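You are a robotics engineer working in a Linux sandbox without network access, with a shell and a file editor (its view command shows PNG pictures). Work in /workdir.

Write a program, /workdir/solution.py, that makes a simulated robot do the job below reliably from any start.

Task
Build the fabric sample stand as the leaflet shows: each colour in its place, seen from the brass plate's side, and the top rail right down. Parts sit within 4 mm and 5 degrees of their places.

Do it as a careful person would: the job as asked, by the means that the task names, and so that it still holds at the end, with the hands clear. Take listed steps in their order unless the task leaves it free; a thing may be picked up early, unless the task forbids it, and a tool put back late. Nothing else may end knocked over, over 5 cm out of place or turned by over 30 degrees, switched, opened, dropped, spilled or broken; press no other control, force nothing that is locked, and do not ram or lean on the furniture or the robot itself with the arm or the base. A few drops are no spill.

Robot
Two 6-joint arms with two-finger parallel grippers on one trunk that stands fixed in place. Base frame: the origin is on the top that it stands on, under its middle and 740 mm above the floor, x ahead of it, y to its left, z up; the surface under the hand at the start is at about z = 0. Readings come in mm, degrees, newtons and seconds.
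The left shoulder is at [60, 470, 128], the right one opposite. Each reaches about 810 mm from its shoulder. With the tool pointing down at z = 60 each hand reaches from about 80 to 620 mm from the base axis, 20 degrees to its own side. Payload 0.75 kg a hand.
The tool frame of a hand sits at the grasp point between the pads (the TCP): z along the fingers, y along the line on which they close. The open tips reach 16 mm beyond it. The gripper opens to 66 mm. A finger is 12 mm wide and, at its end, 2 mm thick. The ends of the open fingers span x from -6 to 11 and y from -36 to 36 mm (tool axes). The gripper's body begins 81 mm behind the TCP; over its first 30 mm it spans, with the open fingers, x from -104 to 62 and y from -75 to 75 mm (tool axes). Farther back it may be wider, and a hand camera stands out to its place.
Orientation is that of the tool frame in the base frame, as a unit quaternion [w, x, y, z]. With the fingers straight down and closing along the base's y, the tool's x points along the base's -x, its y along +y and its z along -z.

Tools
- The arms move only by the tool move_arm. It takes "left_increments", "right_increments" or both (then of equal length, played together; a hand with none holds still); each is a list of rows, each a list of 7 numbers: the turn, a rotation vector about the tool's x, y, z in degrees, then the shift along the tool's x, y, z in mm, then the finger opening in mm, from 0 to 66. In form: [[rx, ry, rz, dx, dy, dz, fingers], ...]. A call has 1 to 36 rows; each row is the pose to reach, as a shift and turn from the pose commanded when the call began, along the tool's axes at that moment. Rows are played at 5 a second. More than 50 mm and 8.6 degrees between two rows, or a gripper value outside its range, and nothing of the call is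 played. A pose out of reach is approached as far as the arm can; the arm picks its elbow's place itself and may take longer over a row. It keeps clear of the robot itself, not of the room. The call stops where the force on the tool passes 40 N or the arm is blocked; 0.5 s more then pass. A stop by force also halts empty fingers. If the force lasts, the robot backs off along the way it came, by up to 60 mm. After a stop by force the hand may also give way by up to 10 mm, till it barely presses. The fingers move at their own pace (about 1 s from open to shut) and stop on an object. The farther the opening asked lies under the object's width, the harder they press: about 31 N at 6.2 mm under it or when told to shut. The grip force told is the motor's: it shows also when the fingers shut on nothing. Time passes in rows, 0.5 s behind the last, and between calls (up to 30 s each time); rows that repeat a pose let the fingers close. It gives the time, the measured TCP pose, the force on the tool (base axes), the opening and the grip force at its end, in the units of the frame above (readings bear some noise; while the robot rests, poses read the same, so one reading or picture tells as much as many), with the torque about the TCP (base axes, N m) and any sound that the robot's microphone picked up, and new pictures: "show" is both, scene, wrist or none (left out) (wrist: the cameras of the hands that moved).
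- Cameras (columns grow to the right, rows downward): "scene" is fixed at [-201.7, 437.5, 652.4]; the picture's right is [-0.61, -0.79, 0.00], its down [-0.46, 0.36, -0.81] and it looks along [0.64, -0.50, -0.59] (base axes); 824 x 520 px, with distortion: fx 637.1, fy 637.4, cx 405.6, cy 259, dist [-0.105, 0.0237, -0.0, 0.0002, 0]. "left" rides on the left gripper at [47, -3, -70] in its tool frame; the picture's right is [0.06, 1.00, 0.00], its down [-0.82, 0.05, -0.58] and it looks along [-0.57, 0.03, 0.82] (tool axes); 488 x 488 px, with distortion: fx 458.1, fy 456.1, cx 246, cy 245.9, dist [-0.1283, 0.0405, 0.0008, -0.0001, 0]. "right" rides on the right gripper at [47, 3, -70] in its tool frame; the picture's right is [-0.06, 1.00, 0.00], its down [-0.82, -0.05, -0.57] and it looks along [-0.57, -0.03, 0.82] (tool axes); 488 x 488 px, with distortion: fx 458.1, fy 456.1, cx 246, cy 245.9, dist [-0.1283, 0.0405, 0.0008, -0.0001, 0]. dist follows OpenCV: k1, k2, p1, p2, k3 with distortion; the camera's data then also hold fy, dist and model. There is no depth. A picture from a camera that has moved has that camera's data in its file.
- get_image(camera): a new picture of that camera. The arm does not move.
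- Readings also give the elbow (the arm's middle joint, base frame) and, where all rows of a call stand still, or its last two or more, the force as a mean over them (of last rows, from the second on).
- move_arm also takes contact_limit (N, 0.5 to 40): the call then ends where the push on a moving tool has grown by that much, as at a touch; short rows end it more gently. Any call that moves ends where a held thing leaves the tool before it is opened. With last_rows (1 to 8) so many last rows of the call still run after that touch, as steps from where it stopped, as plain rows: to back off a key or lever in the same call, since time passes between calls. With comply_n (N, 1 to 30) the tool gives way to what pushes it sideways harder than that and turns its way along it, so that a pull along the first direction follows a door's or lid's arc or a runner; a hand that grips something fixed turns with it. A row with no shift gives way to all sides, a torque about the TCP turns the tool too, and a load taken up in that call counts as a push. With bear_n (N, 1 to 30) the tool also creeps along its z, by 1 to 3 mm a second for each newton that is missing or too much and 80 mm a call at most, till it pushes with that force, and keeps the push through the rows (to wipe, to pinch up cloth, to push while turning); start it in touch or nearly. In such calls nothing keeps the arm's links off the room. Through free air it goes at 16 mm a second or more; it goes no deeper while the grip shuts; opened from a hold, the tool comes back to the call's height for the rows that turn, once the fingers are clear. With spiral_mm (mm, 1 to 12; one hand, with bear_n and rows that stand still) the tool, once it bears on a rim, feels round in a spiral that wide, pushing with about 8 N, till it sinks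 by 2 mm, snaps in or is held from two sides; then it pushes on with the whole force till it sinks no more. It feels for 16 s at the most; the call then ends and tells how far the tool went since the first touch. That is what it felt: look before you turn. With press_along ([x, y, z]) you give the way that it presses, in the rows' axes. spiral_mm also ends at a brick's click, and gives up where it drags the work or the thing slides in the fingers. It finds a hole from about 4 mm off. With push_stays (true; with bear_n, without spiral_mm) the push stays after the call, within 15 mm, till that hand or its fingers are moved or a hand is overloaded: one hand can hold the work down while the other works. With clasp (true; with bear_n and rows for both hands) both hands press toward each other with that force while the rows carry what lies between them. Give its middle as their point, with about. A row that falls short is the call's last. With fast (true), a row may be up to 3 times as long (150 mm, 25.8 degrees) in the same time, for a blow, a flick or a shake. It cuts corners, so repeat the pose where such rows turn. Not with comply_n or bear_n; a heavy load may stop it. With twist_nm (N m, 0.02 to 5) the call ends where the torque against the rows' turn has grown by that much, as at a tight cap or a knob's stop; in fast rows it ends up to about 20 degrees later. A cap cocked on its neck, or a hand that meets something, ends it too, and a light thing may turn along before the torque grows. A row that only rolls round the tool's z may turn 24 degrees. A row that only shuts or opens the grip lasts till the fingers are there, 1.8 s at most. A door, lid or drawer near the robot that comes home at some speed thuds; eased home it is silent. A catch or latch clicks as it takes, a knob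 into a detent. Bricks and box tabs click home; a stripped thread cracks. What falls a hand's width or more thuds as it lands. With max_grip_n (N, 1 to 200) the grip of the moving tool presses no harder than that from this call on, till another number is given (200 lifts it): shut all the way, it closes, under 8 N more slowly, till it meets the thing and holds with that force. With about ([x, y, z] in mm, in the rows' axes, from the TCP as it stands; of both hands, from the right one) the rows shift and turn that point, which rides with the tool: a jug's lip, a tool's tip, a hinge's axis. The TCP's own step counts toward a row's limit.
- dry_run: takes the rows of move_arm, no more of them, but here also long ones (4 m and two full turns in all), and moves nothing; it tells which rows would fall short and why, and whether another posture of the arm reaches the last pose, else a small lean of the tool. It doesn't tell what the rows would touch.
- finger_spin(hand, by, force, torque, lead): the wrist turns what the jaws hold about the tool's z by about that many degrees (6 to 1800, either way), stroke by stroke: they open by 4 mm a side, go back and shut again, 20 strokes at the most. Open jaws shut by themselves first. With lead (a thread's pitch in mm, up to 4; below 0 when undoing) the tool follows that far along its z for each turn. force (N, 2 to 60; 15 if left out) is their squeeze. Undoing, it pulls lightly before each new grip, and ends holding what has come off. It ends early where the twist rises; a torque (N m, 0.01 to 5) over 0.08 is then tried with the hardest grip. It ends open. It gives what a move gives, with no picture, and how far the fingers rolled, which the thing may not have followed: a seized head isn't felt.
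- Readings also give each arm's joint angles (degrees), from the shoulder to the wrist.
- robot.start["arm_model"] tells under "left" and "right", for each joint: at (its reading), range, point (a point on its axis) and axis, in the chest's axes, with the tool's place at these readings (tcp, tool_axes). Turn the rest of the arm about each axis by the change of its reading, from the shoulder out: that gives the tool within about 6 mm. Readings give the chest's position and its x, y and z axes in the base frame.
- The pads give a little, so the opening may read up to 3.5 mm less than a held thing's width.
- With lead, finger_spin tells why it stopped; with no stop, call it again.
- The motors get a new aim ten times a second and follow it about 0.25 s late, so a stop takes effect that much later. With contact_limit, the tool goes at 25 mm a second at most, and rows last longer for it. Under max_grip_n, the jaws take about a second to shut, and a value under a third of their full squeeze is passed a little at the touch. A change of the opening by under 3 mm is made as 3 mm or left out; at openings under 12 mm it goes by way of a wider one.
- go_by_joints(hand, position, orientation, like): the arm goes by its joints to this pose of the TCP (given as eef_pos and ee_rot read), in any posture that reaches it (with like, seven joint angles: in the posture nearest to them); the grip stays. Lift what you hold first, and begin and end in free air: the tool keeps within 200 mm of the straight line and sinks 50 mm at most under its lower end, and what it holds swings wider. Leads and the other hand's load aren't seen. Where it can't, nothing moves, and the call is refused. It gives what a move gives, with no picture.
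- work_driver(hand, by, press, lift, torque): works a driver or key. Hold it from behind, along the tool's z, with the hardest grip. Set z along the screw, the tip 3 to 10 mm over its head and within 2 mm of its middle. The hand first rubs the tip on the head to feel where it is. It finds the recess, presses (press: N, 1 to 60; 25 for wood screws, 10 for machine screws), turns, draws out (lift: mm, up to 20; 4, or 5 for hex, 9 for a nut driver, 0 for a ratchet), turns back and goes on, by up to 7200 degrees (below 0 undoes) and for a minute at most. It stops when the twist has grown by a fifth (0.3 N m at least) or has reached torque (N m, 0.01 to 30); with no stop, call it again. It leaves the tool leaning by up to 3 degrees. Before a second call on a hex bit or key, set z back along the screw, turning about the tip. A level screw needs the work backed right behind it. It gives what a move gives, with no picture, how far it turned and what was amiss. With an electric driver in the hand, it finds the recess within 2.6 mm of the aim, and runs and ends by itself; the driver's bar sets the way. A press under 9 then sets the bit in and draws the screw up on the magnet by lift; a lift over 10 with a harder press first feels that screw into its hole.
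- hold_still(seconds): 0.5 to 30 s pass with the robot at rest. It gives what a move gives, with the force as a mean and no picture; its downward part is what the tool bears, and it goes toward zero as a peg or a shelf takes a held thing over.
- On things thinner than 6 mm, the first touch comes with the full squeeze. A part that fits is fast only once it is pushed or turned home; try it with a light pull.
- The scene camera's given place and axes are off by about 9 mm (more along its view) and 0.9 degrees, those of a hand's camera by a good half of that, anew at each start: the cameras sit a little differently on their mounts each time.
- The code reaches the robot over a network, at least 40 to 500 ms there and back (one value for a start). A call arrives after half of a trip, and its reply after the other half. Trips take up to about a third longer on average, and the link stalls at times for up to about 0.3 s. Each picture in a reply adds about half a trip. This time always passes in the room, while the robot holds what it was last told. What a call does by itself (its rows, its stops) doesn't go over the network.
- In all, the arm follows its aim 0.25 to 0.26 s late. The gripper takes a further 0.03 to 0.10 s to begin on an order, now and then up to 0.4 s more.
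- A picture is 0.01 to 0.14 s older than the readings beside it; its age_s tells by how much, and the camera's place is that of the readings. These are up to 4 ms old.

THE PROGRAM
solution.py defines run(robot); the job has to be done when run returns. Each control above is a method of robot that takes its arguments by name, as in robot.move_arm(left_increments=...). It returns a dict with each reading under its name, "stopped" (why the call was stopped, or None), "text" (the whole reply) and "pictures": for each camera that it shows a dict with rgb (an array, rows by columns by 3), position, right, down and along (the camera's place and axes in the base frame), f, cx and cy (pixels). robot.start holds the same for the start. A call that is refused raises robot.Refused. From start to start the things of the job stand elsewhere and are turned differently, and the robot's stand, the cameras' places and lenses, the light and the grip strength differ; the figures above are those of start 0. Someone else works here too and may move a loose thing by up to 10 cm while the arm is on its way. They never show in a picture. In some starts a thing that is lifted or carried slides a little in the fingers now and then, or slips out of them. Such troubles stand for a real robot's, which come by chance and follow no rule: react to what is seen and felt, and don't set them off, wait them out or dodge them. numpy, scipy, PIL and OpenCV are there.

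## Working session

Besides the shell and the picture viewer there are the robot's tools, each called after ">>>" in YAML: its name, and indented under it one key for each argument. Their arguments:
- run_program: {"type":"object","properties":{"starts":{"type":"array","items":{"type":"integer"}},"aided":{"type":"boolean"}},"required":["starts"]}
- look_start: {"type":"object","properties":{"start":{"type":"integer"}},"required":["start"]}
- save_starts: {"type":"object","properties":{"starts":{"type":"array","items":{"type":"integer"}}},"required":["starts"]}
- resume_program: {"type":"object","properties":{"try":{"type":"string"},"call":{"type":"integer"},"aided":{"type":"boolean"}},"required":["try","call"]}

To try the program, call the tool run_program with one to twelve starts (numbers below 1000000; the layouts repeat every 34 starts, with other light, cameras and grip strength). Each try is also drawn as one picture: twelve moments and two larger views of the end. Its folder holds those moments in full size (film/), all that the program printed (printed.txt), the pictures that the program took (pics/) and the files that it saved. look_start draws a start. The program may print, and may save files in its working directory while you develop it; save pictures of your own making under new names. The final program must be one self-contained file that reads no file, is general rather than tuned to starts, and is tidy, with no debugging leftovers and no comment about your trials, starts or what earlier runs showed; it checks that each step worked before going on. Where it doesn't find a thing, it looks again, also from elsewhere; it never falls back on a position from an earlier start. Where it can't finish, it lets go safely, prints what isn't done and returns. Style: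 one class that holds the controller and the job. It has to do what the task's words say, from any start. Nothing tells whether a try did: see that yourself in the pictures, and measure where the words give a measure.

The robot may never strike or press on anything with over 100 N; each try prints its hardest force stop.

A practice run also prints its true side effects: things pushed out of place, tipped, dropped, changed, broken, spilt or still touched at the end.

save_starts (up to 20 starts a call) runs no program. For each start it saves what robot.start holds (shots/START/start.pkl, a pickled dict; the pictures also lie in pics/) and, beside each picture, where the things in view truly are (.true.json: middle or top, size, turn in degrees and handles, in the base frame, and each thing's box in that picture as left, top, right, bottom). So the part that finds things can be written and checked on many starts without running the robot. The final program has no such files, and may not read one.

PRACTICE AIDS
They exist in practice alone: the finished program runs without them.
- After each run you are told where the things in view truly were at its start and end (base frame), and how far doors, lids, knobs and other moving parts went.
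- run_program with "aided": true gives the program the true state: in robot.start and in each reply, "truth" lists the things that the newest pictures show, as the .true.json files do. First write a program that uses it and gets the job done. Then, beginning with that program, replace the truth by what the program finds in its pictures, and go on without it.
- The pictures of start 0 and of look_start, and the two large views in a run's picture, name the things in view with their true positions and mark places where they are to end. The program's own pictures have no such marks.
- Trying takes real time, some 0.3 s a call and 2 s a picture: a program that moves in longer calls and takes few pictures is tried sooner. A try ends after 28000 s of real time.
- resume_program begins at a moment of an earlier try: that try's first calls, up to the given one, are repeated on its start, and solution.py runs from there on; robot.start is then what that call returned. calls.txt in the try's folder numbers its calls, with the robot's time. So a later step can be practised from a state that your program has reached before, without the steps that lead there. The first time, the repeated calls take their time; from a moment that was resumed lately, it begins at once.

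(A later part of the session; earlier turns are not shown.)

```bash
cd /workdir; cat src/b_model.py src/c_vision.py
```

```text
class StandBuilder:
    """The controller and the job."""

    def __init__(self, robot):
        self.robot = robot
        self.random = np.random.default_rng(0)
        self.shapes, self.grips = make_shapes(), make_grips()
        self.nodes, self.arms = {}, {}
        self.state, self.spread = np.zeros(0), np.zeros((0, 0))
        for hand in SIDE:
            picture = robot.start["pictures"][hand]
            lens = SimpleNamespace(eye=hand + " eye", dist=picture["dist"], size=np.array(picture["rgb"].shape[1::-1]),
                                   focus=np.array([picture["f"], picture["fy"]]),
                                   centre=np.array([picture["cx"], picture["cy"]]))
            self.arms[hand] = SimpleNamespace(q=None, aim=None, gap=OPEN, opening=OPEN, lens=lens, synced=False,
                                              leads=LEADS.copy(), way=np.ones(6, int))
            self.attach(hand + " arm", None, None, (1, 1, 1, 2.5, 2, 3.5))
            self.attach(hand + " posture", hand + " arm", np.eye(4), np.zeros(6))
            self.attach(hand, hand + " posture", np.eye(4), np.zeros(6))
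        self.read(robot.start)
        for hand in SIDE:
            mount = inv(self.pose(hand)) @ camera_pose(robot.start["pictures"][hand])
            self.attach(hand + " eye", hand, mount, (5, 5, 7, 0.5, 0.5, 0.5))

    # ------------------------------------------------------------------ the model of the scene

    def attach(self, name, parent, local, sigma, kind=None):
        """Puts a thing into the model, or anew: at a pose in its parent's frame, this uncertain."""
        if name not in self.nodes:
            self.nodes[name] = SimpleNamespace(slot=slice(len(self.state), len(self.state) + 6), kind=kind)
            self.state, self.spread = np.r_[self.state, np.zeros(6)], block_diag(self.spread, np.zeros((6, 6)))
        node = self.nodes[name]
        node.parent, node.local = parent, local
        self.state[node.slot] = self.spread[node.slot] = self.spread[:, node.slot] = 0
        self.spread[node.slot, node.slot] = np.diag(np.square(sigma))

    def loosen(self, name, sigma, axes=None):
        """Adds to the uncertainty of a thing's pose, along its own axes or those of the given pose."""
        offset = np.eye(4) if axes is None else inv(axes) @ self.pose(name)
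        rates = slope(lambda six: coords(inv(offset) @ frame(six) @ offset), np.zeros(6)) * sigma
        slot = self.nodes[name].slot
        self.spread[slot, slot] += rates @ rates.T

    def pose(self, name):
        """The estimated pose of a thing in the base frame."""
        if name is None:
            return np.eye(4)
        node = self.nodes[name]
        if node.local is None:
            hand = name.split()[0]
            return forward(hand, self.joints(hand))
        return self.pose(node.parent) @ node.local @ frame(self.state[node.slot])

    def twists(self, name):
        """How each entry of the state moves a thing: velocity at the origin, and spin."""
        if name is None:
            return np.zeros((6, len(self.state)))
        node = self.nodes[name]
        result = self.twists(node.parent)
        if node.local is None:
            hand = name.split()[0]
            joints = np.array(links(hand, self.joints(hand)))
            axes = np.where(np.array([1, 0, 0, 1, 0, 1])[:, None], -SIDE[hand] * joints[:, :3, 2], joints[:, :3, 1])
            spins = np.radians(axes)
            result[:, node.slot] = np.c_[np.cross(joints[:, :3, 3], spins), spins].T
        else:
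            pose = self.pose(name)
            axes, spins = pose[:3, :3].T, np.radians(pose[:3, :3].T)
            result[:, node.slot] = np.block([[axes, 0 * axes], [np.cross(pose[:3, 3], spins), spins]]).T
        return result

    def joints(self, hand):
        """The estimated true joint angles."""
        return self.arms[hand].q + self.state[self.nodes[hand + " arm"].slot]

    def hand_bodies(self, pose, opening):
        finger = self.shapes["finger"]
        sides = [np.diag([1, side, 1, 1]) @ shift(y=opening / 2) for side in (1, -1)]
        return [(self.shapes["palm"], pose)] + [(finger, pose @ side) for side in sides]

    def parts(self):
        return [name for name, node in self.nodes.items() if node.kind]

    def shape(self, name):
        return self.shapes[self.nodes[name].kind]

    def read(self, reply):
        """Takes in a reply. The readings of the tool and its camera sharpen the joint angles."""
        for hand, arm in self.arms.items():
            tool = shift(*reply[hand + "_eef_pos"])
            tool[:3, :3] = Rotation.from_quat(np.roll(reply[hand + "_ee_rot"], -1)).as_matrix()
            weights = np.array([0.4, 0.4, 0.4, 1, 1, 1])
            if hand in reply.get("pictures", {}) and hand + " eye" in self.nodes:
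                tool = camera_pose(reply["pictures"][hand]) @ inv(self.nodes[hand + " eye"].local)
                weights = np.array([0.4, 0.4, 0.4, 4, 4, 4])

            def misfit(q):
                return coords(inv(tool) @ forward(hand, q)) * weights

            q = np.delete(reply[hand + "_joint angles"], 2)
            rates = slope(misfit, q)
            arm.q = q - np.linalg.solve(rates.T @ rates + np.eye(6), rates.T @ misfit(q))
            arm.opening = reply[hand + "_opening"]
            self.attach(hand, hand + " posture", np.eye(4), (0.15, 0.15, 0.15, 0.04, 0.04, 0.04))
        return reply

    # ------------------------------------------------------------------ seeing

    def view(self, hand):
        """A new picture of a hand's camera, with its edges sorted by direction."""
        still = {hand + "_increments": [[0, 0, 0, 0, 0, 0, self.arms[hand].gap]]}
        picture = self.read(self.robot.move_arm(**still, show="wrist"))["pictures"][hand]
        smooth = cv2.GaussianBlur(picture["rgb"].astype(np.float32), (0, 0), 0.6)
        image = shades(np.log(smooth + 25))
        soft = cv2.GaussianBlur(image, (0, 0), 1.0)
        dx, dy = cv2.Sobel(soft, -1, 1, 0) / 8, cv2.Sobel(soft, -1, 0, 1) / 8
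        tensor = (dx * dx - dy * dy).sum(-1) + 2j * (dx * dy).sum(-1)
        gradient = np.sqrt(tensor) * 4000
        edges = cv2.Canny(np.int16(gradient.real), np.int16(gradient.imag), 45, 90, L2gradient=True) > 0
        gaps = [cv2.distanceTransform(np.uint8(~edges | (np.cos(np.angle(tensor) - k * np.pi / 4) < 0.75)),
                                      cv2.DIST_L2, 3) for k in range(8)]
        return SimpleNamespace(**vars(self.arms[hand].lens), image=image, gaps=np.array(gaps),
                               colours=cv2.GaussianBlur(image, (0, 0), 1.5))

    def visible(self, view, points, margin=4):
        """Which points lie in the picture with nothing of the model in front of them."""
        eye = self.pose(view.eye)
        inside = put(inv(eye), points)
        pixels = project(view, inside)
        clear = (inside[:, 2] > 30) & (pixels > margin).all(1) & (pixels < view.size - 1 - margin).all(1)
        bodies = [(self.shape(name), self.pose(name), -0.4) for name in self.parts()]
        for hand, arm in self.arms.items():
            palm, *fingers = self.hand_bodies(self.pose(hand), arm.opening)
            bodies += [(*body, 1.5) for body in fingers + [palm] * (view.eye != hand + " eye")]
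        for shape, pose, slack in bodies:
            back = inv(pose)
            clear[clear] = ~shadowed(shape.planes, put(back, points[clear]), put(back, eye[:3, 3]),
                                     slack - shape.rounding / 2)
        return clear

    def outline(self, view, names):
        """Samples on the visible edges of these things, some pixels apart."""
        eye, rows = self.pose(view.eye), []
        for owner, name in enumerate(names):
            shape, pose = self.shape(name), self.pose(name)
            sight = put(inv(pose), eye[:3, 3]) - shape.points
            facing = np.einsum("nfk,nk->nf", shape.faces, unit(sight))
            rim = (facing.max(1) > 0) & (facing.min(1) <= 0)
            crease = (facing.min(1) > 0.25) & shape.sharp & (shape.rounding == 0)
            across = np.cross(shape.along, unit(sight))
            spacing = shape.step * norm(across, axis=1) * view.focus[0] / norm(sight, axis=1)
            across = unit(across) * np.sign((across * shape.faces.sum(1)).sum(1, keepdims=True))
            keep = (rim | crease) & (np.diff(np.floor(np.cumsum(spacing) / 7), prepend=0) > 0)
            points = shape.points + shape.rounding * across
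            rows.append(np.c_[points, shape.along, put(pose, points), rim, np.full(len(rim), owner)][keep])
        rows = np.vstack(rows)
        rows = rows[self.visible(view, rows[:, 6:9])]
        return SimpleNamespace(names=names, local=rows[:, :3], along=rows[:, 3:6], rim=rows[:, 9] > 0,
                               owner=rows[:, 10].astype(int))

    def linearise(self, view, samples):
        """The samples' pixels and normals, and how the state moves them along those normals."""
        back = inv(self.pose(view.eye))
        poses = np.array([self.pose(name) for name in samples.names])[samples.owner]
        points = np.einsum("nij,nj->ni", poses[:, :3, :3], samples.local) + poses[:, :3, 3]
        pixels = project(view, put(back, points))
        flow = np.stack([project(view, put(back, points + d)) - pixels for d in np.eye(3) * 0.01], -1) / 0.01
        normals = unit(np.einsum("nij,njk,nk->ni", flow, poses[:, :3, :3], samples.along))[:, ::-1] * (1, -1)
        push = np.einsum("ni,nij->nj", normals, flow)
        wrench = np.c_[push, np.cross(points, push)]
        rates, own = np.zeros((len(points), len(self.state))), self.twists(view.eye)
        for owner, name in enumerate(samples.names):
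            rates[samples.owner == owner] = wrench[samples.owner == owner] @ (self.twists(name) - own)
        return points, pixels, normals, rates

    def snap(self, view, samples):
        """Brings the model near to the picture's edges by a random search within its uncertainty."""
        points, _, normals, rates = self.linearise(view, samples)
        doubt = math.sqrt(np.percentile(((rates @ self.spread) * rates).sum(1), 80))
        if doubt < 2.5:
            return
        moves = self.twists(samples.names[0]) - self.twists(view.eye)
        values, vectors = np.linalg.eigh(moves @ self.spread @ moves.T)
        values = np.maximum(values, 1e-12)
        modes = (vectors * np.sqrt(values)).T
        some = slice(None, None, len(points) // 150 + 1)
        back = inv(self.pose(view.eye))
        flows = (modes[:, None, :3] + np.cross(modes[:, None, 3:], points[some])) @ back[:3, :3].T
        points = put(back, points[some])
        layers = np.round(np.arctan2(normals[some, 1], normals[some, 0]) * 8 / np.pi).astype(int) % 8
        tries = self.random.normal(0, 1.2, (4000, 6))
        for cap in np.geomspace(np.clip(doubt / 2, 4, 12), 2.5, 6):
            gaps = pick(view.gaps, project(view, points + np.tensordot(tries, flows, 1)), layers)
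            cost = np.minimum(gaps / cap, 1).mean(1) + 0.004 * (tries ** 2).sum(1)
            best = tries[np.argsort(cost)[:40]]
            a, b, c = best[self.random.integers(40, size=(3, 800))]
            tries = np.vstack([best, a + (b - c) * self.random.uniform(0.1, 0.6, (800, 1))])
        self.state = self.state + self.spread @ moves.T @ (vectors / np.sqrt(values)) @ best[0]

    def edges_near(self, view, pixels, normals, reach):
        """The sharp edge nearest to each sample along its normal: its pixel, and whether there is one."""
        steps = np.arange(-reach - 4, reach + 4.1, 0.5)
        lines = pixels[:, None] + steps[:, None] * normals[:, None]
        sideways = normals[:, None, ::-1] * (1, -1)
        profile = np.mean([cv2.remap(view.image, np.float32(lines + k * sideways), None, cv2.INTER_LINEAR,
                                     borderMode=cv2.BORDER_REPLICATE) for k in (-3, -1.5, 0, 1.5, 3)], 0)
        narrow, wide = profile[:, 8:-4] - profile[:, 4:-8], profile[:, 12:] - profile[:, :-12]
        strength = ((narrow - wide / 3) * unit(narrow)).sum(-1)
        before, here, after = strength[:, :-2], strength[:, 1:-1], strength[:, 2:]
        offsets = steps[7:-7] + 0.25 * (before - after) / np.minimum(before - 2 * here + after, -1e-6)
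        merit = np.where((here > before) & (here >= after) & (here > 0.018),
                         np.sqrt(here.clip(0)) * np.exp(-(steps[7:-7] / reach) ** 2), 0)
        choice = np.arange(len(pixels)), merit.argmax(1)
        found = merit[choice] > 0
        return pixels + (offsets[choice] * found)[:, None] * normals, found

    def fit(self, view, names, least=0.5):
        """Updates the model from a picture of these things; tells for each the share of its outline found.

        The update is dropped if less than the least share of all their outlines is found.
        """
        prior, shares = self.state.copy(), dict.fromkeys(names, 0.0)
        samples = self.outline(view, names)
        if len(samples.owner) < 12:
            return shares
        self.snap(view, samples)
        samples = self.outline(view, names)
        if len(samples.owner) < 12:
            self.state = prior
            return shares
        for reach in (6, 4, 3, 2):
            points, pixels, normals, rates = self.linearise(view, samples)
            targets, found = self.edges_near(view, pixels, normals, reach)
            noise = np.hypot(1, 0.25 * view.focus[0] / norm(points - self.pose(view.eye)[:3, 3], axis=1))
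            start, gaps, rates = self.state, ((targets - pixels) * normals).sum(1) / noise, rates / noise[:, None]
            for _ in range(3):
                misses = gaps - rates @ (self.state - start)
                weighted = rates.T * (found / (1 + (2.5 * misses / reach) ** 2) ** 2)
                gain = np.linalg.solve(np.eye(len(prior)) + self.spread @ weighted @ rates, self.spread)
                self.state = prior + gain @ (weighted @ (gaps + rates @ (start - prior)))
        good = found & (np.abs(gaps - rates @ (self.state - start)) < 0.9)
        if good[samples.rim].sum() < least * samples.rim.sum():
            self.state = prior
            return shares
        self.spread = (gain + gain.T) / 2
        for owner, name in enumerate(names):
            mine = samples.rim & (samples.owner == owner)
            shares[name] = good[mine].sum() / max(mine.sum(), 8)
        return shares

    def sweep(self, view, kind, tint, rest, around, radius, yaws):
        """The likeliest poses of a thing that lies on the table, by the colour step along its outline."""
        shape, eye = self.shapes[kind], self.pose(view.eye)
        corners = put(rest, slab(*np.c_[shape.low, shape.high]))
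        low, high = corners.min(0), corners.max(0)
        counts = np.clip((high - low)[1::-1] / 22, 4, 9).astype(int)
        rim, out = [], []
        for axis, side in itertools.product((0, 1), (0, 1)):
            for share in (np.arange(counts[axis]) + 0.5) / counts[axis]:
                rim.append(np.r_[low[:2] + (high - low)[:2] * np.roll((side, share), axis), high[2]])
                out.append(np.eye(3)[axis] * (2 * side - 1))
        step = shades(TINT[tint])
        weights = np.float32([0.5, 1, 1]) / norm(step * (0.5, 1, 1))
        grid = np.mgrid[-radius:radius + 1:5, -radius:radius + 1:5, 0:1].reshape(3, -1).T + np.r_[around[:2], 0]
        grid = grid[self.visible(view, grid, -60)].astype(np.float32)
        back, found = inv(eye).astype(np.float32), []
        for yaw in yaws:
            spin = turn(2, yaw).astype(np.float32)
            points, normals = grid[:, None] + put(spin, np.float32(rim)), put(spin, np.float32(out))
            outside = points + 5 * normals
            outside[..., 2] *= ((eye[:3, 3] - points) * normals).sum(-1) < 0
            inner, outer = (project(view, put(back, p)) for p in (points - 4 * normals, outside))
            miss = (pick(view.colours, inner) - pick(view.colours, outer) - step) * weights
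            seen = (outer > 0).all(-1) & (outer < view.size).all(-1)
            score = (np.exp(-2 * (miss ** 2).sum(-1)) * seen).mean(1)
            found += [(score[i], shift(*grid[i]) @ turn(2, yaw) @ rest) for i in np.argsort(-score)[:3]]
        best = []
        for score, pose in sorted(found, key=lambda entry: -entry[0]):
            if all(np.abs(coords(inv(pose) @ other)).max() > 14 for _, other in best):
                best.append((score, pose))
        return best[:3]
```

```bash
cd /workdir; cat src/d_motion.py
```

```text
    # ------------------------------------------------------------------ moving

    def load(self, hand):
        """The name of the part in this hand, or None."""
        return next((name for name in self.parts() if self.nodes[name].parent == hand), None)

    def scenery(self, skip):
        """The shapes of all that stands still, but for one part."""
        fixed = [(self.shape(name), self.pose(name)) for name in self.parts() if name != skip]
        return fixed + [(self.shapes["robot"], np.eye(4)), (self.shapes["backdrop"], self.pose("base"))]

    def arm_bodies(self, hand):
        forearm = self.shapes["link"], links(hand, self.joints(hand))[2]
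        return [forearm, *self.hand_bodies(self.pose(hand), self.arms[hand].opening)]

    def obstacles(self, hand):
        return self.scenery(self.load(hand)) + self.arm_bodies(OTHER[hand])

    def room(self, hand, path, fixed):
        """The free space around the hand, its load and its forearm along a path of joint angles."""
        movers = self.hand_bodies(np.eye(4), max(self.arms[hand].gap, self.arms[hand].opening))
        load = self.load(hand)
        if load:
            movers.append((self.shape(load), inv(self.pose(hand)) @ self.pose(load)))
        frames = np.array([links(hand, q) for q in path])
        return np.minimum(separation(movers, frames[:, 5], fixed),
                          separation([(self.shapes["link"], np.eye(4))], frames[:, 2], fixed))

    def leads(self, hand, q):
        """How far the command must lie from these joint angles, for the ways that the joints now turn."""
        arm = self.arms[hand]
        lever = math.sin(math.radians(q[1] + 11)) + 0.6 * math.sin(math.radians(q[1] + q[2]))
        return (arm.leads + lever * LEVER_LEADS)[arm.way, np.arange(6)]

    def sync(self, hand):
        """Ties the command to a known pose; rows are only ever relative to the last command."""
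        arm = self.arms[hand]
        aim = forward(hand, arm.q + self.leads(hand, arm.q))
        self.read(self.robot.go_by_joints(
            hand=hand, position=aim[:3, 3].tolist(), like=np.insert(arm.q, 2, 0).tolist(),
            orientation=np.roll(Rotation.from_matrix(aim[:3, :3]).as_quat(), 1).tolist()))
        arm.aim, arm.synced = aim, True

    def follow(self, hand, path, learn=True, **options):
        """Runs through these true joint angles, leading each joint by its friction. False if stopped."""
        arm, each = self.arms[hand], np.arange(6)
        before = arm.q
        path = np.array([*path, path[-1]]) - (self.joints(hand) - before)
        moved = np.abs(path - before) > 0.04
        arm.way = np.where(moved.any(0), path[moved.argmax(0), each] > before, arm.way)
        turned, aims, longest = before.copy(), [arm.aim], 8
        for q in [before, *path]:
            moved = np.abs(q - turned) > 0.04
            arm.way[moved], turned[moved] = (q > turned)[moved], q[moved]
            start, step = aims[-1], coords(inv(aims[-1]) @ forward(hand, q + self.leads(hand, q)))
            count, longest = int(max(norm(step[:3]) / longest, norm(step[3:]) / 8.3)) + 1, 48
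            aims += [start @ frame(step * (k + 1) / count) for k in range(count)]
        for first in range(1, len(aims), 36):
            batch = aims[first:first + 36]
            rows = [[*np.roll(coords(inv(arm.aim) @ aim), 3).tolist(), arm.gap] for aim in batch]
            reply = self.read(self.robot.move_arm(**{hand + "_increments": rows}, **options))
            arm.aim = batch[-1]
            if reply["stopped"] or "reach" in reply["text"]:
                arm.aim, arm.synced = forward(hand, arm.q + self.leads(hand, arm.q)), False
                return False
        if learn:
            miss = (q - arm.q).clip(-0.8, 0.8)
            miss *= (np.abs(arm.q - before) > 0.1) | (miss * (2 * arm.way - 1) > 0)
            arm.leads[arm.way, each] += miss * (0.4, 0.5, 0.4, 0.4, 0.4, 0.4)
            arm.leads[1 - arm.way, each] += miss * (0.3, 0.0, 0.1, 0.35, 0.3, 0.3)
            arm.leads = LEADS + (arm.leads - LEADS).clip(-1, 1)
        return True

    def straight(self, hand, start, goal, step=8.0):
        """The joint angles along a straight line that slows toward its end, or None if out of range."""
        move = coords(inv(start) @ goal)
        count = int(max(norm(move[:3]) / step, norm(move[3:]) / 4)) + 1
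        shares = 1 - np.linspace(1, 0, count + 1)[1:] ** 1.4
        path = [inverse(hand, start @ frame(move * share), REACH + 8) for share in shares]
        return None if any(q is None for q in path) else path

    def slide(self, hand, goal, step=8.0, **options):
        start = self.pose(hand + " arm")
        path = self.straight(hand, start, goal @ inv(self.pose(hand)) @ start, step)
        return path is not None and self.follow(hand, path, **options)

    def trim(self, hand, goal, tips, within, tries=5):
        """Corrects the pose, mainly with the light joints, till these points of the tool are over their goals."""
        def misfit(q):
            pose = forward(hand, q) @ settled
            return np.r_[((put(pose, tips) - put(goal, tips)) / (within, within, 2.5)).ravel(), coords(pose @ inv(goal))[3:]]

        settled = inv(self.pose(hand + " arm")) @ self.pose(hand)
        for _ in range(tries):
            q = self.joints(hand)
            if np.abs(misfit(q)).max() < 1:
                return
            rates = slope(misfit, q)
            costs = np.diag(1 / np.square([1, 0.4, 0.3, 1, 1, 1]))
            self.follow(hand, [q - np.linalg.solve(rates.T @ rates + costs, rates.T @ misfit(q))])

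    def route(self, hand, goal):
        """A free path of joint angles to the goal, if need be by way of raised postures, or None."""
        start, fixed = self.joints(hand), self.obstacles(hand)
        ends = self.room(hand, [start, goal], fixed)
        for attempt in range(120):
            vias = []
            if attempt:
                lift = np.array([0, -1, -0.3, 0, 0.6, 0]) * self.random.uniform(4, 12 + attempt / 2, (2, 1))
                shares = np.sort(self.random.uniform(-0.3, 1.3, (2, 1)).clip(0, 1), 0)
                vias = start + (goal - start) * shares + lift + self.random.normal(0, attempt / 8, (2, 6))
                vias = vias.clip(LOWEST + 2, HIGHEST - 2)
            path = [start]
            for a, b in itertools.pairwise([start, *vias, goal]):
                count = int(norm((b - a) * (2, 2, 1.5, 1, 1, 1)) / 6) + 1
                path += list(np.linspace(a, b, count + 1)[1:])
            path = np.array(path)
            run = np.r_[0, np.cumsum(norm(np.diff(path, axis=0) * (2, 2, 1.5, 1, 1, 1), axis=1))]
            needed = np.minimum(ends[0] - 2 + 0.5 * run, ends[1] - 2 + 0.5 * (run[-1] - run)).clip(None, 25)
            if (self.room(hand, path, fixed) >= needed).all():
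                shares = np.linspace(0, 1, int(run[-1] / 6) + 3)[1:]
                eased = run[-1] * (0.3 * shares + 0.7 * shares ** 2 * (3 - 2 * shares))
                return np.stack([np.interp(eased, run, column) for column in path.T], 1)
        return None

    def travel(self, hand, goal):
        """Goes to these joint angles through free air."""
        if not self.arms[hand].synced:
            self.sync(hand)
        path = self.route(hand, goal)
        self.attach(hand + " posture", hand + " arm", np.eye(4), (0.4, 0.4, 0.4, 0.1, 0.1, 0.1))
        return path is not None and self.follow(hand, path)

    def fingers(self, hand, gap):
        self.arms[hand].gap = float(gap)
        self.read(self.robot.move_arm(**{hand + "_increments": [[0, 0, 0, 0, 0, 0, float(gap)]] * 2}))

    def vantage(self, hand, points, distance, heading, dip, roll=0.0, floor=0.0):
        """Joint angles from which the hand's camera sees these points, about this far and this way."""
        arm, fixed = self.arms[hand], self.obstacles(hand)
        mount = inv(self.pose(hand)) @ self.pose(hand + " eye")
        now, offsets = arm.q, self.joints(hand) - arm.q
        changes = self.random.normal(0, 1, (400, 6)) * np.linspace(0, 2.5, 400)[:, None]
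        best, least, judged = None, np.inf, 0
        for change in changes[np.argsort(norm(changes, axis=1))]:
            far, yaw, pitch, spin, *aside = (distance, heading, dip, roll, 0, 8) + change * (30, 15, 7, 25, 4, 4)
            eye = (shift(*np.mean(points, 0)) @ turn(2, yaw) @ turn(1, 90 + pitch) @ shift(z=-far)
                   @ turn(2, 90 + spin) @ turn(1, aside[0]) @ turn(0, -aside[1]))
            tool = eye @ inv(mount)
            q = inverse(hand, tool, REACH - 10)
            if q is None or tool[2, 3] < floor or self.room(hand, [q], fixed)[0] < 30:
                continue
            arm.q = q - offsets
            cost = 1 - self.visible(arm.lens, points, 15).mean() + 0.03 * norm(change)
            arm.q, judged = now, judged + 1
            if cost < least:
                best, least = q, cost
            if least <= 0.03 * norm(change) + 1e-6 or judged > 40:
                break
        return best

    def look(self, hand, points, distance, heading, dip, roll=0.0, floor=0.0):
        """Takes the hand to a vantage on these points and returns its view, or None."""
        q = self.vantage(hand, points, distance, heading, dip, roll, floor)
        return self.view(hand) if q is not None and self.travel(hand, q) else None
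```

```bash
cd /workdir; cat src/e_survey.py src/f_handling.py; cat dev/s3.py dev/harness.py dev/mk.sh
```

```text
    # ------------------------------------------------------------------ finding things

    def heading(self, hand, point):
        """The direction from the hand's shoulder to a point."""
        return math.degrees(math.atan2(point[1] - SIDE[hand] * SHOULDER[1], point[0] - SHOULDER[0]))

    def corners(self, name, grow=0.0):
        shape = self.shape(name)
        return put(self.pose(name), slab(*np.c_[shape.low - grow, shape.high + grow][:2], shape.high[2]))

    def family(self, name):
        """A thing and the parts that stand in it."""
        return [name] + [part for part in self.parts() if self.nodes[part].parent == name]

    def park(self, hand):
        return self.travel(hand, inverse(hand, shift(250, 380 * SIDE[hand], 290) @ down(-20 * SIDE[hand], 10)))

    def spot(self, view, name, tint, around, radius, yaws, rests=(np.eye(4),), doubt=5.0):
        """Seeks a thing on the table in one picture and moves it to its best match; tells how good that is."""
        node, names = self.nodes[name], self.family(name)
        kept = node.parent, node.local, self.state.copy(), self.spread.copy()
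        self.attach(name, None, shift(z=-999), np.zeros(6))
        found = [entry for rest in rests for entry in self.sweep(view, node.kind, tint, rest, around, radius, yaws)]
        best, outcome = 0.0, kept
        for score, pose in sorted(found, key=lambda entry: -entry[0])[:4]:
            self.state, self.spread = kept[2].copy(), kept[3].copy()
            level = np.abs(pose[2, :3]) > 0.7
            self.attach(name, None, pose, np.r_[np.where(level, 0.4, doubt), np.where(level, 4, 0.08)])
            merit = score * self.fit(view, names)[name] ** 2
            if merit > best:
                best, outcome = merit, (None, pose, self.state, self.spread)
        node.parent, node.local, self.state, self.spread = outcome
        return best

    def find(self, hand, name, tint, spots, yaws, doubt=5.0):
        """Looks over these spots in turn till the thing is seen whole. False if it is not found."""
        for place in spots:
            points = np.array([[*place[:2], 0.0]])
            for _ in range(3):
                view = self.look(hand, points, 430, self.heading(hand, points.mean(0)), 62, floor=215)
                if view is None:
                    break
                merit = self.spot(view, name, tint, points.mean(0), 200, yaws, doubt=doubt)
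                if merit < 0.15:
                    break
                points = self.corners(name, 8)
                if merit > 0.3 and self.visible(view, points + (0, 0, 1)).sum() >= 3:
                    return True
        return False

    def calibrate(self, hand):
        """Views the base with the wrist in very different postures, which shows the joints' offsets."""
        for along, distance, swing, dip, roll in ((0, 400, 0, 58, 0), (30, 300, 40, 50, 45), (60, 290, -35, 68, -55),
                                                  (0, 300, 0, 32, 0), (40, 280, 45, 60, -60), (40, 330, 0, 75, 120)):
            points = put(self.pose("base"), np.array([[0, SIDE[hand] * along + y, BASE_TOP + 1] for y in (-60, 0, 60)]))
            view = self.look(hand, points, distance, self.heading(hand, points[1]) + SIDE[hand] * swing, dip,
                             SIDE[hand] * roll, floor=190)
            if view:
                self.fit(view, ["base"], 0.6)

    def survey(self):
        """Finds the base, calibrates both arms on it, and finds the racks and the rail."""
        away, still = shift(z=-999), np.zeros(6)
        self.attach("base", None, away, still, "base")
        for hand in sorted(SIDE, key=lambda hand: SIDE[hand] * self.pose(hand)[1, 3]):
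            self.park(hand)
        if not self.find("right", "base", "dark wood", [(320, -50), (300, -200), (300, 50)], range(-30, 31, 3), 25):
            return False
        for hand in ("right", "left"):
            self.calibrate(hand)
            rack = hand + " rack"
            self.attach(rack, None, away, still, "tile rack")
            for k in range(4):
                self.attach(f"{hand} tile {k}", rack, shift(RACK_PITCH * (k - 1.5), 0, 6), (0.7, 1, 0.3, 0.3, 1, 1.5), "tile")
            spots = [(x, y * SIDE[hand]) for x, y in ((270, 270), (160, 270), (360, 320), (270, 150))]
            if not self.find(hand, rack, "grey", spots, range(-90, 90, 4)):
                return False
            if hand == "right":
                self.attach("rail", None, away, still, "rail")
                if not self.find(hand, "rail", "dark wood", [(440, -200), (440, -350), (420, -50)], range(-45, 46, 3)):
                    return False
            else:
                self.attach("post rack", None, away, still, "post rack")
                for k in range(5):
                    self.attach(f"post {k}", "post rack", shift(0, RACK_PITCH * (k - 2), 8), (0.6, 0.6, 0.3, 0.4, 0.4, 1.5), "post")
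                if not self.find(hand, "post rack", "grey", [(490, 240), (480, 350), (480, 130)], range(-60, 61, 3)):
                    return False
            self.park(hand)
        return True

    # ------------------------------------------------------------------ handling parts

    def ways(self, name, seat):
        """For each hand and grip that can serve a seat: the cost, and how low the hand can bring the part."""
        pose, fixed, found = self.pose(seat.parent) @ seat.local, self.scenery(name), {}
        heights = np.r_[np.arange(seat.rim + 20, 0, -4), 0]
        for index, grip in enumerate(self.grips[self.nodes[name].kind]):
            tools = np.array([shift(z=height) @ pose @ grip.tool for height in heights])
            hands = [hand for hand in SIDE if inverse(hand, tools[0]) is not None]
            if not hands:
                continue
            bodies = self.hand_bodies(np.eye(4), grip.width) + self.hand_bodies(np.eye(4), grip.width + 12)[1:]
            free = np.cumprod(separation(bodies, tools, fixed, 10) > 2.5).sum()
            if not free or heights[free - 1] > seat.fall:
                continue
            for hand in hands:
                postures = [inverse(hand, tool) for tool in (tools[0], tools[free - 1], backed_off(tools[free - 1]))]
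                if all(q is not None for q in postures):
                    q = np.array(postures)
                    cost = (max(0, 65 - q[:, 2].min()) / 60 + max(0, 30 - q[:, 4].min()) / 30
                            + np.abs(q[:, (3, 5)]).sum(1).max() / 600 + heights[free - 1] / 150)
                    found[hand, index] = cost + grip.cost / 2, heights[free - 1]
        return found

    def plan(self, name, seat, stops):
        """The next move of a part toward its seat: hand, grip, seat and the height of letting go, or None.

        Where no hand can do it in one move, the part goes to one of the stops first.
        """
        node = self.nodes[name]
        source = self.ways(name, make_seat(None, self.pose(name), rim=16))
        goals = [(turned, self.ways(name, turned)) for turned in both_ways(seat)]

        def moves(start, ends):
            return [(start[way][0] + end[way][0] + target.cost, way, target, end[way][1])
                    for target, end in ends for way in start.keys() & end.keys()]

        options = moves(source, goals)
        for stop in stops if source else ():
            if any(cost < 2.2 for cost, *_ in options):
                break
            ends = [(turned, self.ways(name, turned)) for turned in both_ways(stop)]
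            onward = min((cost for cost, *_ in moves(ends[0][1], goals)), default=None)
            if onward is not None:
                options += [(1 + (cost + onward) / 2, *rest) for cost, *rest in moves(source, ends)]
        if not options:
            return None
        _, (hand, index), target, height = min(options, key=lambda option: option[0])
        return hand, self.grips[node.kind][index], target, height

    def approach(self, hand, hover, goal):
        """Goes to a pose from which the hand is to work toward the goal; the other arm makes room."""
        path = [inverse(hand, pose, REACH + 8) for pose in (hover, goal)]
        if any(q is None for q in path):
            return False
        bodies = self.arm_bodies(OTHER[hand])
        frames = np.array([links(hand, q) for q in path])
        gaps = (separation(self.hand_bodies(np.eye(4), OPEN), frames[:, 5] + shift(z=99) - np.eye(4),
                           [(shape, shift(z=99) @ pose) for shape, pose in bodies]), self.room(hand, path[:1], bodies))
        if np.concatenate(gaps).min() > 35 and self.travel(hand, path[0]):
            return True
        self.park(OTHER[hand])
        return self.travel(hand, path[0])

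    def holds(self, hand, grip):
        return -5 < self.arms[hand].opening - grip.width < 3

    def take(self, hand, name, grip):
        """Picks a part up. False if it is not where it was last seen, or if the fingers miss it."""
        goal = self.pose(name) @ grip.tool
        self.arms[hand].gap = OPEN
        if not self.approach(hand, backed_off(goal), goal):
            return False
        names = self.family(self.nodes[name].parent or name)
        self.loosen(names[0], np.multiply((1, 1, 0, 0, 0, 0.3), 0.1 if names[0] == "base" else 2), shift(*goal[:3, 3]))
        if self.fit(self.view(hand), names)[name] < 0.55:
            return False
        goal = self.pose(name) @ grip.tool
        self.fingers(hand, grip.width + 14)
        self.slide(hand, goal @ shift(z=-34))
        self.trim(hand, goal @ shift(z=-34), np.zeros(3), 1.5)
        self.slide(hand, goal)
        self.trim(hand, goal, np.zeros(3), 1.0, 3)
        if norm(self.pose(hand)[:3, 3] - goal[:3, 3]) < 5:
            self.fingers(hand, 0)
        if not self.holds(hand, grip):
            self.let_go(hand, grip)
            return False
        slip = coords(inv(self.pose(hand)) @ goal) * (1, 0, 1, 0, 1, 0)
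        self.attach(name, hand, frame(slip) @ inv(grip.tool), np.zeros(6))
        self.loosen(name, (1, 0.3, 1, 0.3, 1.5, 0.3), self.pose(hand))
        self.slide(hand, shift(z=38) @ self.pose(hand), 4)
        return True

    def let_go(self, hand, grip):
        self.fingers(hand, grip.width + 12)
        self.slide(hand, backed_off(self.pose(hand)))
        self.arms[hand].gap = OPEN

    def watch(self, hand, name, view, slack):
        """Measures where a held part is against the stand, allowing that it has slid by the slack."""
        self.fit(view, self.family("base"))
        for give in sorted({slack, 5}):
            self.loosen(name, np.multiply((1, 0, 1, 0, 1, 0), give), self.pose(hand))
            if self.fit(view, [name], 0.6)[name]:
                return True
        return False

    def leave(self, hand, name, grip, seat, lowest):
        """Brings a held part into a seat, watched by the other hand's camera. False if it did not go in."""
        other, shape = OTHER[hand], self.shape(name)
        ends = np.outer((-0.9, 0.9), (0, shape.high[1], 0))

        def tool(height):
            return shift(z=height) @ self.pose(seat.parent) @ seat.local @ inv(self.pose(name)) @ self.pose(hand)

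        def height():
            return self.pose(hand)[2, 3] - tool(0)[2, 3]

        def line_up():
            self.trim(hand, tool(seat.rim + 5), put(inv(self.pose(hand)) @ self.pose(name), ends), 0.7)

        if not self.approach(hand, tool(seat.rim + 25), tool(lowest)) or not self.holds(hand, grip):
            return False
        self.fit(self.view(hand), [name], 0.6)
        front = slab(0, shape.high[1] + 4, (seat.rim + 3, seat.rim + 30, seat.rim + 20 + shape.high[2] / 2))
        points = front + (self.pose(seat.parent) @ seat.local)[:3, 3] - (shape.high[0] + 4, 0, 0)
        for swing in (40, 55, 25, 45):
            view = self.look(other, points, 260 + 0.8 * shape.high[1], SIDE[hand] * swing, 24)
            if not self.holds(hand, grip):
                return False
            if view is None or not self.watch(hand, name, view, 5):
                continue
            self.slide(hand, tool(seat.rim + 5), 5)
            line_up()
            if not self.watch(hand, name, self.view(other), 0.5):
                continue
            line_up()
            self.slide(hand, tool(max(seat.rim - 14, -4)), 3, learn=False)
            if height() < max(seat.rim - 6, 3):
                break
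            self.slide(hand, tool(seat.rim + 20), 4, learn=False)
        else:
            return False
        self.slide(hand, tool(lowest or -3), 3, learn=False)
        self.attach(name, seat.parent, seat.local, (0.5, 0.5, 1, 0.5, 0.5, 1))
        self.let_go(hand, grip)
        return self.fit(self.view(other), self.family(seat.parent or name))[name] > 0.55
def script(b):
    if not RESUME: b.survey(); b.mark('survey')
    S=[make_seat('base',shift(0,PITCH*k,SOCKET_FLOOR),22) for k in range(-2,3)]
    J=[(f'post {4-k}',S[k],S[k+1:]) for k in range(5)]
    N=dict(red='left tile 0',pink='left tile 1',teal='left tile 2',blue='left tile 3',green='right tile 0',yellow='right tile 1',white='right tile 2',black='right tile 3')
    stops=[make_seat(None,shift(b.pose('base')[0,3]-130,y)) for y in(0,-60,60)]
    for r,row in enumerate(ROWS):
        for k,c in enumerate(row):
            z=BASE_TOP+TILE_SIDE*r; rim=158-z; J.append((N[c],make_seat('base',shift(0,PITCH*(1.5-k),z),rim,rim-25),stops))
    J.append(('rail',make_seat('base',shift(z=148),10),[]))
    for name,seat,stops in J:
        while norm((b.pose(name)-b.pose('base')@seat.local)[:3,3])>6:
            h,g,tg,low=b.plan(name,seat,stops)
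            if not(b.take(h,name,g) and b.leave(h,name,g,tg,low)): return
            b.mark(name)

import pickle, time, os, copy, traceback
np.set_printoptions(suppress=True,linewidth=200,precision=2)
class Tap:
    def __init__(s,robot): s.r=robot; s.start=robot.start; s.Refused=robot.Refused; s.n=CALL0; s.last=robot.start; s.truth={}
    def __getattr__(s,k):
        f=getattr(s.r,k)
        def g(**kw):
            r=f(**kw); s.n+=1; s.last=r; return r
        return g
class Dev(StandBuilder):
    def __init__(s,robot):
        s.out=open('out.txt','w',buffering=1); s.nv=0; s.t0=time.process_time(); os.makedirs('v',exist_ok=True); s.moves=[]
        if RESUME:
            s.robot=Tap(robot); s.shapes=make_shapes(); s.grips=make_grips(); vars(s).update(pickle.load(open(RESUME,'rb'))); s.read(robot.start)
        else: super().__init__(Tap(robot))
    def log(s,*a): print(f"[{s.robot.n} t{s.robot.last.get('t',0):.0f} c{time.process_time()-s.t0:.0f}]",*a,file=s.out)
    def dump(s): return {k:copy.deepcopy(v) for k,v in vars(s).items() if k not in('robot','shapes','grips','out','t0','moves','rgb','nv')}
    def mark(s,tag):
        pickle.dump(s.dump(),open(f'state_{s.robot.n}.pkl','wb')); s.log('MARK',tag)
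    def view(s,hand):
        v=super().view(hand); s.nv+=1; v.n=s.nv; v.rgb=s.robot.last['pictures'][hand]['rgb']; v.k=0
        pickle.dump((hand,s.robot.last,s.dump()),open(f'v/{s.nv:03d}.pkl','wb')); return v
    def draw(b,view,names,text):
        im=np.ascontiguousarray(view.rgb[:,:,::-1]); s=b.outline(view,names)
        if len(s.owner):
            _,px,n,_=b.linearise(view,s); t,f=b.edges_near(view,px,n,2); g=f&(norm(t-px,axis=1)<1)
            for p,k,r in zip(px,g,s.rim): cv2.circle(im,tuple(int(v) for v in p*16),18,((0,255,0) if r else (255,255,0)) if k else ((0,0,255) if r else (255,0,255)),-1,cv2.LINE_AA,4)
        im=im[::-1,::-1].copy(); cv2.putText(im,f'{view.n} {text}',(5,22),0,0.7,(0,0,255),2); cv2.imwrite(f'v/{view.n:03d}.jpg',im)
    def fit(s,view,names,*a,**k):
        m0=inv(s.pose(view.eye))@s.pose(names[0]); r=super().fit(view,names,*a,**k)
        if not getattr(s,'quiet',0):
            s.log('fit',view.n,view.eye[0],{k:round(float(v),2) for k,v in r.items()},coords(inv(m0)@inv(s.pose(view.eye))@s.pose(names[0])).round(1)); s.draw(view,names,f'{view.eye[0]} {names[0]} {r[names[0]]:.2f}')
        return r
    def spot(s,view,name,*a,**k):
        s.quiet=1; r=super().spot(view,name,*a,**k); s.quiet=0; s.log('spot',view.n,name,round(r,2),coords(s.pose(name)).round(1)); s.draw(view,s.family(name),f'{name} {r:.2f}'); return r
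    def follow(s,hand,path,**k):
        q0=s.joints(hand); r=super().follow(hand,path,**k); a=s.arms[hand]; s.moves.append((hand,q0,path[-1],s.joints(hand),a.leads.copy(),a.way.copy(),len(path)))
        if not r: s.log('STOPPED',hand,s.robot.last['stopped'],[l for l in s.robot.last['text'].split('\n') if 'reach' in l],s.robot.last[hand+'_ft_force'])
        return r
    def route(s,hand,goal):
        r=super().route(hand,goal)
        if r is None: s.log('NO ROUTE',hand,s.joints(hand),goal)
        return r
    def vantage(s,hand,*a,**k):
        r=super().vantage(hand,*a,**k)
        if r is None: s.log('NO VANTAGE',hand,a)
        return r
    def true(s,word,near):
        T=[t for t in s.robot.last.get('truth',[]) if word in t['name']]
        if not T: return None
        t=min(T,key=lambda t:norm(np.array(t['centre'])-near)); return t['centre'],t['yaw'],t['tilt']
    def tru(s,name):
        k=s.nodes[name].kind; w={'post':'grooved','tile':'fabric tile','rail':'top rail'}[k]; c=put(s.pose(name),(s.shape(name).low+s.shape(name).high)/2); t=s.true(w,c)
        return f'est {c.round(1)} {coords(s.pose(name))[3:].round(1)} true {t}'
    def rel(s,name):
        return coords(inv(s.pose(s.seat.parent)@s.seat.local)@s.pose(name)).round(1)
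    def plan(s,name,*a,**k):
        r=super().plan(name,*a,**k)
        if r is None: s.log('NO PLAN',name)
        else: s.log('PLAN',name,r[0],'lean',round(math.degrees(math.acos(-r[1].tool[2,2]))),r[1].tool[:2,0].round(1),'to',coords(s.pose(r[2].parent)@r[2].local).round(),'fall',r[3])
        return r
    def take(s,hand,name,grip):
        s.seat=None; r=super().take(hand,name,grip); s.log('TAKE',name,r,s.arms[hand].opening,coords(grip.tool@inv(s.pose(hand))@s.pose(name)).round(1)); return r
    def leave(s,hand,name,grip,seat,lowest):
        s.seat=seat; s.held=name; r=super().leave(hand,name,grip,seat,lowest); s.log('LEAVE',name,r,s.rel(name),s.tru(name)); s.seat=None; return r
    def watch(s,hand,name,*a):
        r=super().watch(hand,name,*a); s.log('  watch',r,'rel',s.rel(name),'slip',coords(inv(s.nodes[name].local)@inv(s.pose(hand))@s.pose(name)).round(1),s.tru(name)); return r
    def slide(s,hand,goal,*a,**k):
        r=super().slide(hand,goal,*a,**k)
        if getattr(s,'seat',None) and s.load(hand): s.log('  slid',s.rel(s.held),s.robot.last[hand+'_ft_force'],s.arms[hand].opening)
        return r
    def trim(s,hand,goal,tip,*a,**k):
        n=s.robot.n; r=super().trim(hand,goal,tip,*a,**k); s.log('  trim',s.robot.n-n,(put(s.pose(hand),tip)-put(goal,tip)).round(1).ravel(),coords(s.pose(hand)@inv(goal))[3:].round(1)); return r
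    def read(s,reply):
        for l in reply.get('text','').split('\n'):
            if any(w in l.lower() for w in('sound','thud','click','left the','slip')) and hasattr(s,'out') and 'robot' in vars(s): s.log('HEARD',l[:200])
        return super().read(reply)
def run(robot):
    b=Dev(robot)
    try: script(b)
    except Exception: b.log(traceback.format_exc()); raise
    finally: pickle.dump(b.moves,open('moves.pkl','wb'))
#!/bin/bash
# usage: mk.sh script.py [run call]
cd /workdir; cat src/[a-z]_*.py > solution.py
if [ -n "$2" ]; then echo "RESUME='/workdir/runs/$2/state_$3.pkl'; CALL0=$3" >> solution.py; else echo "RESUME=None; CALL0=0" >> solution.py; fi
cat dev/harness.py $1 >> solution.py; python3 -m py_compile solution.py
```

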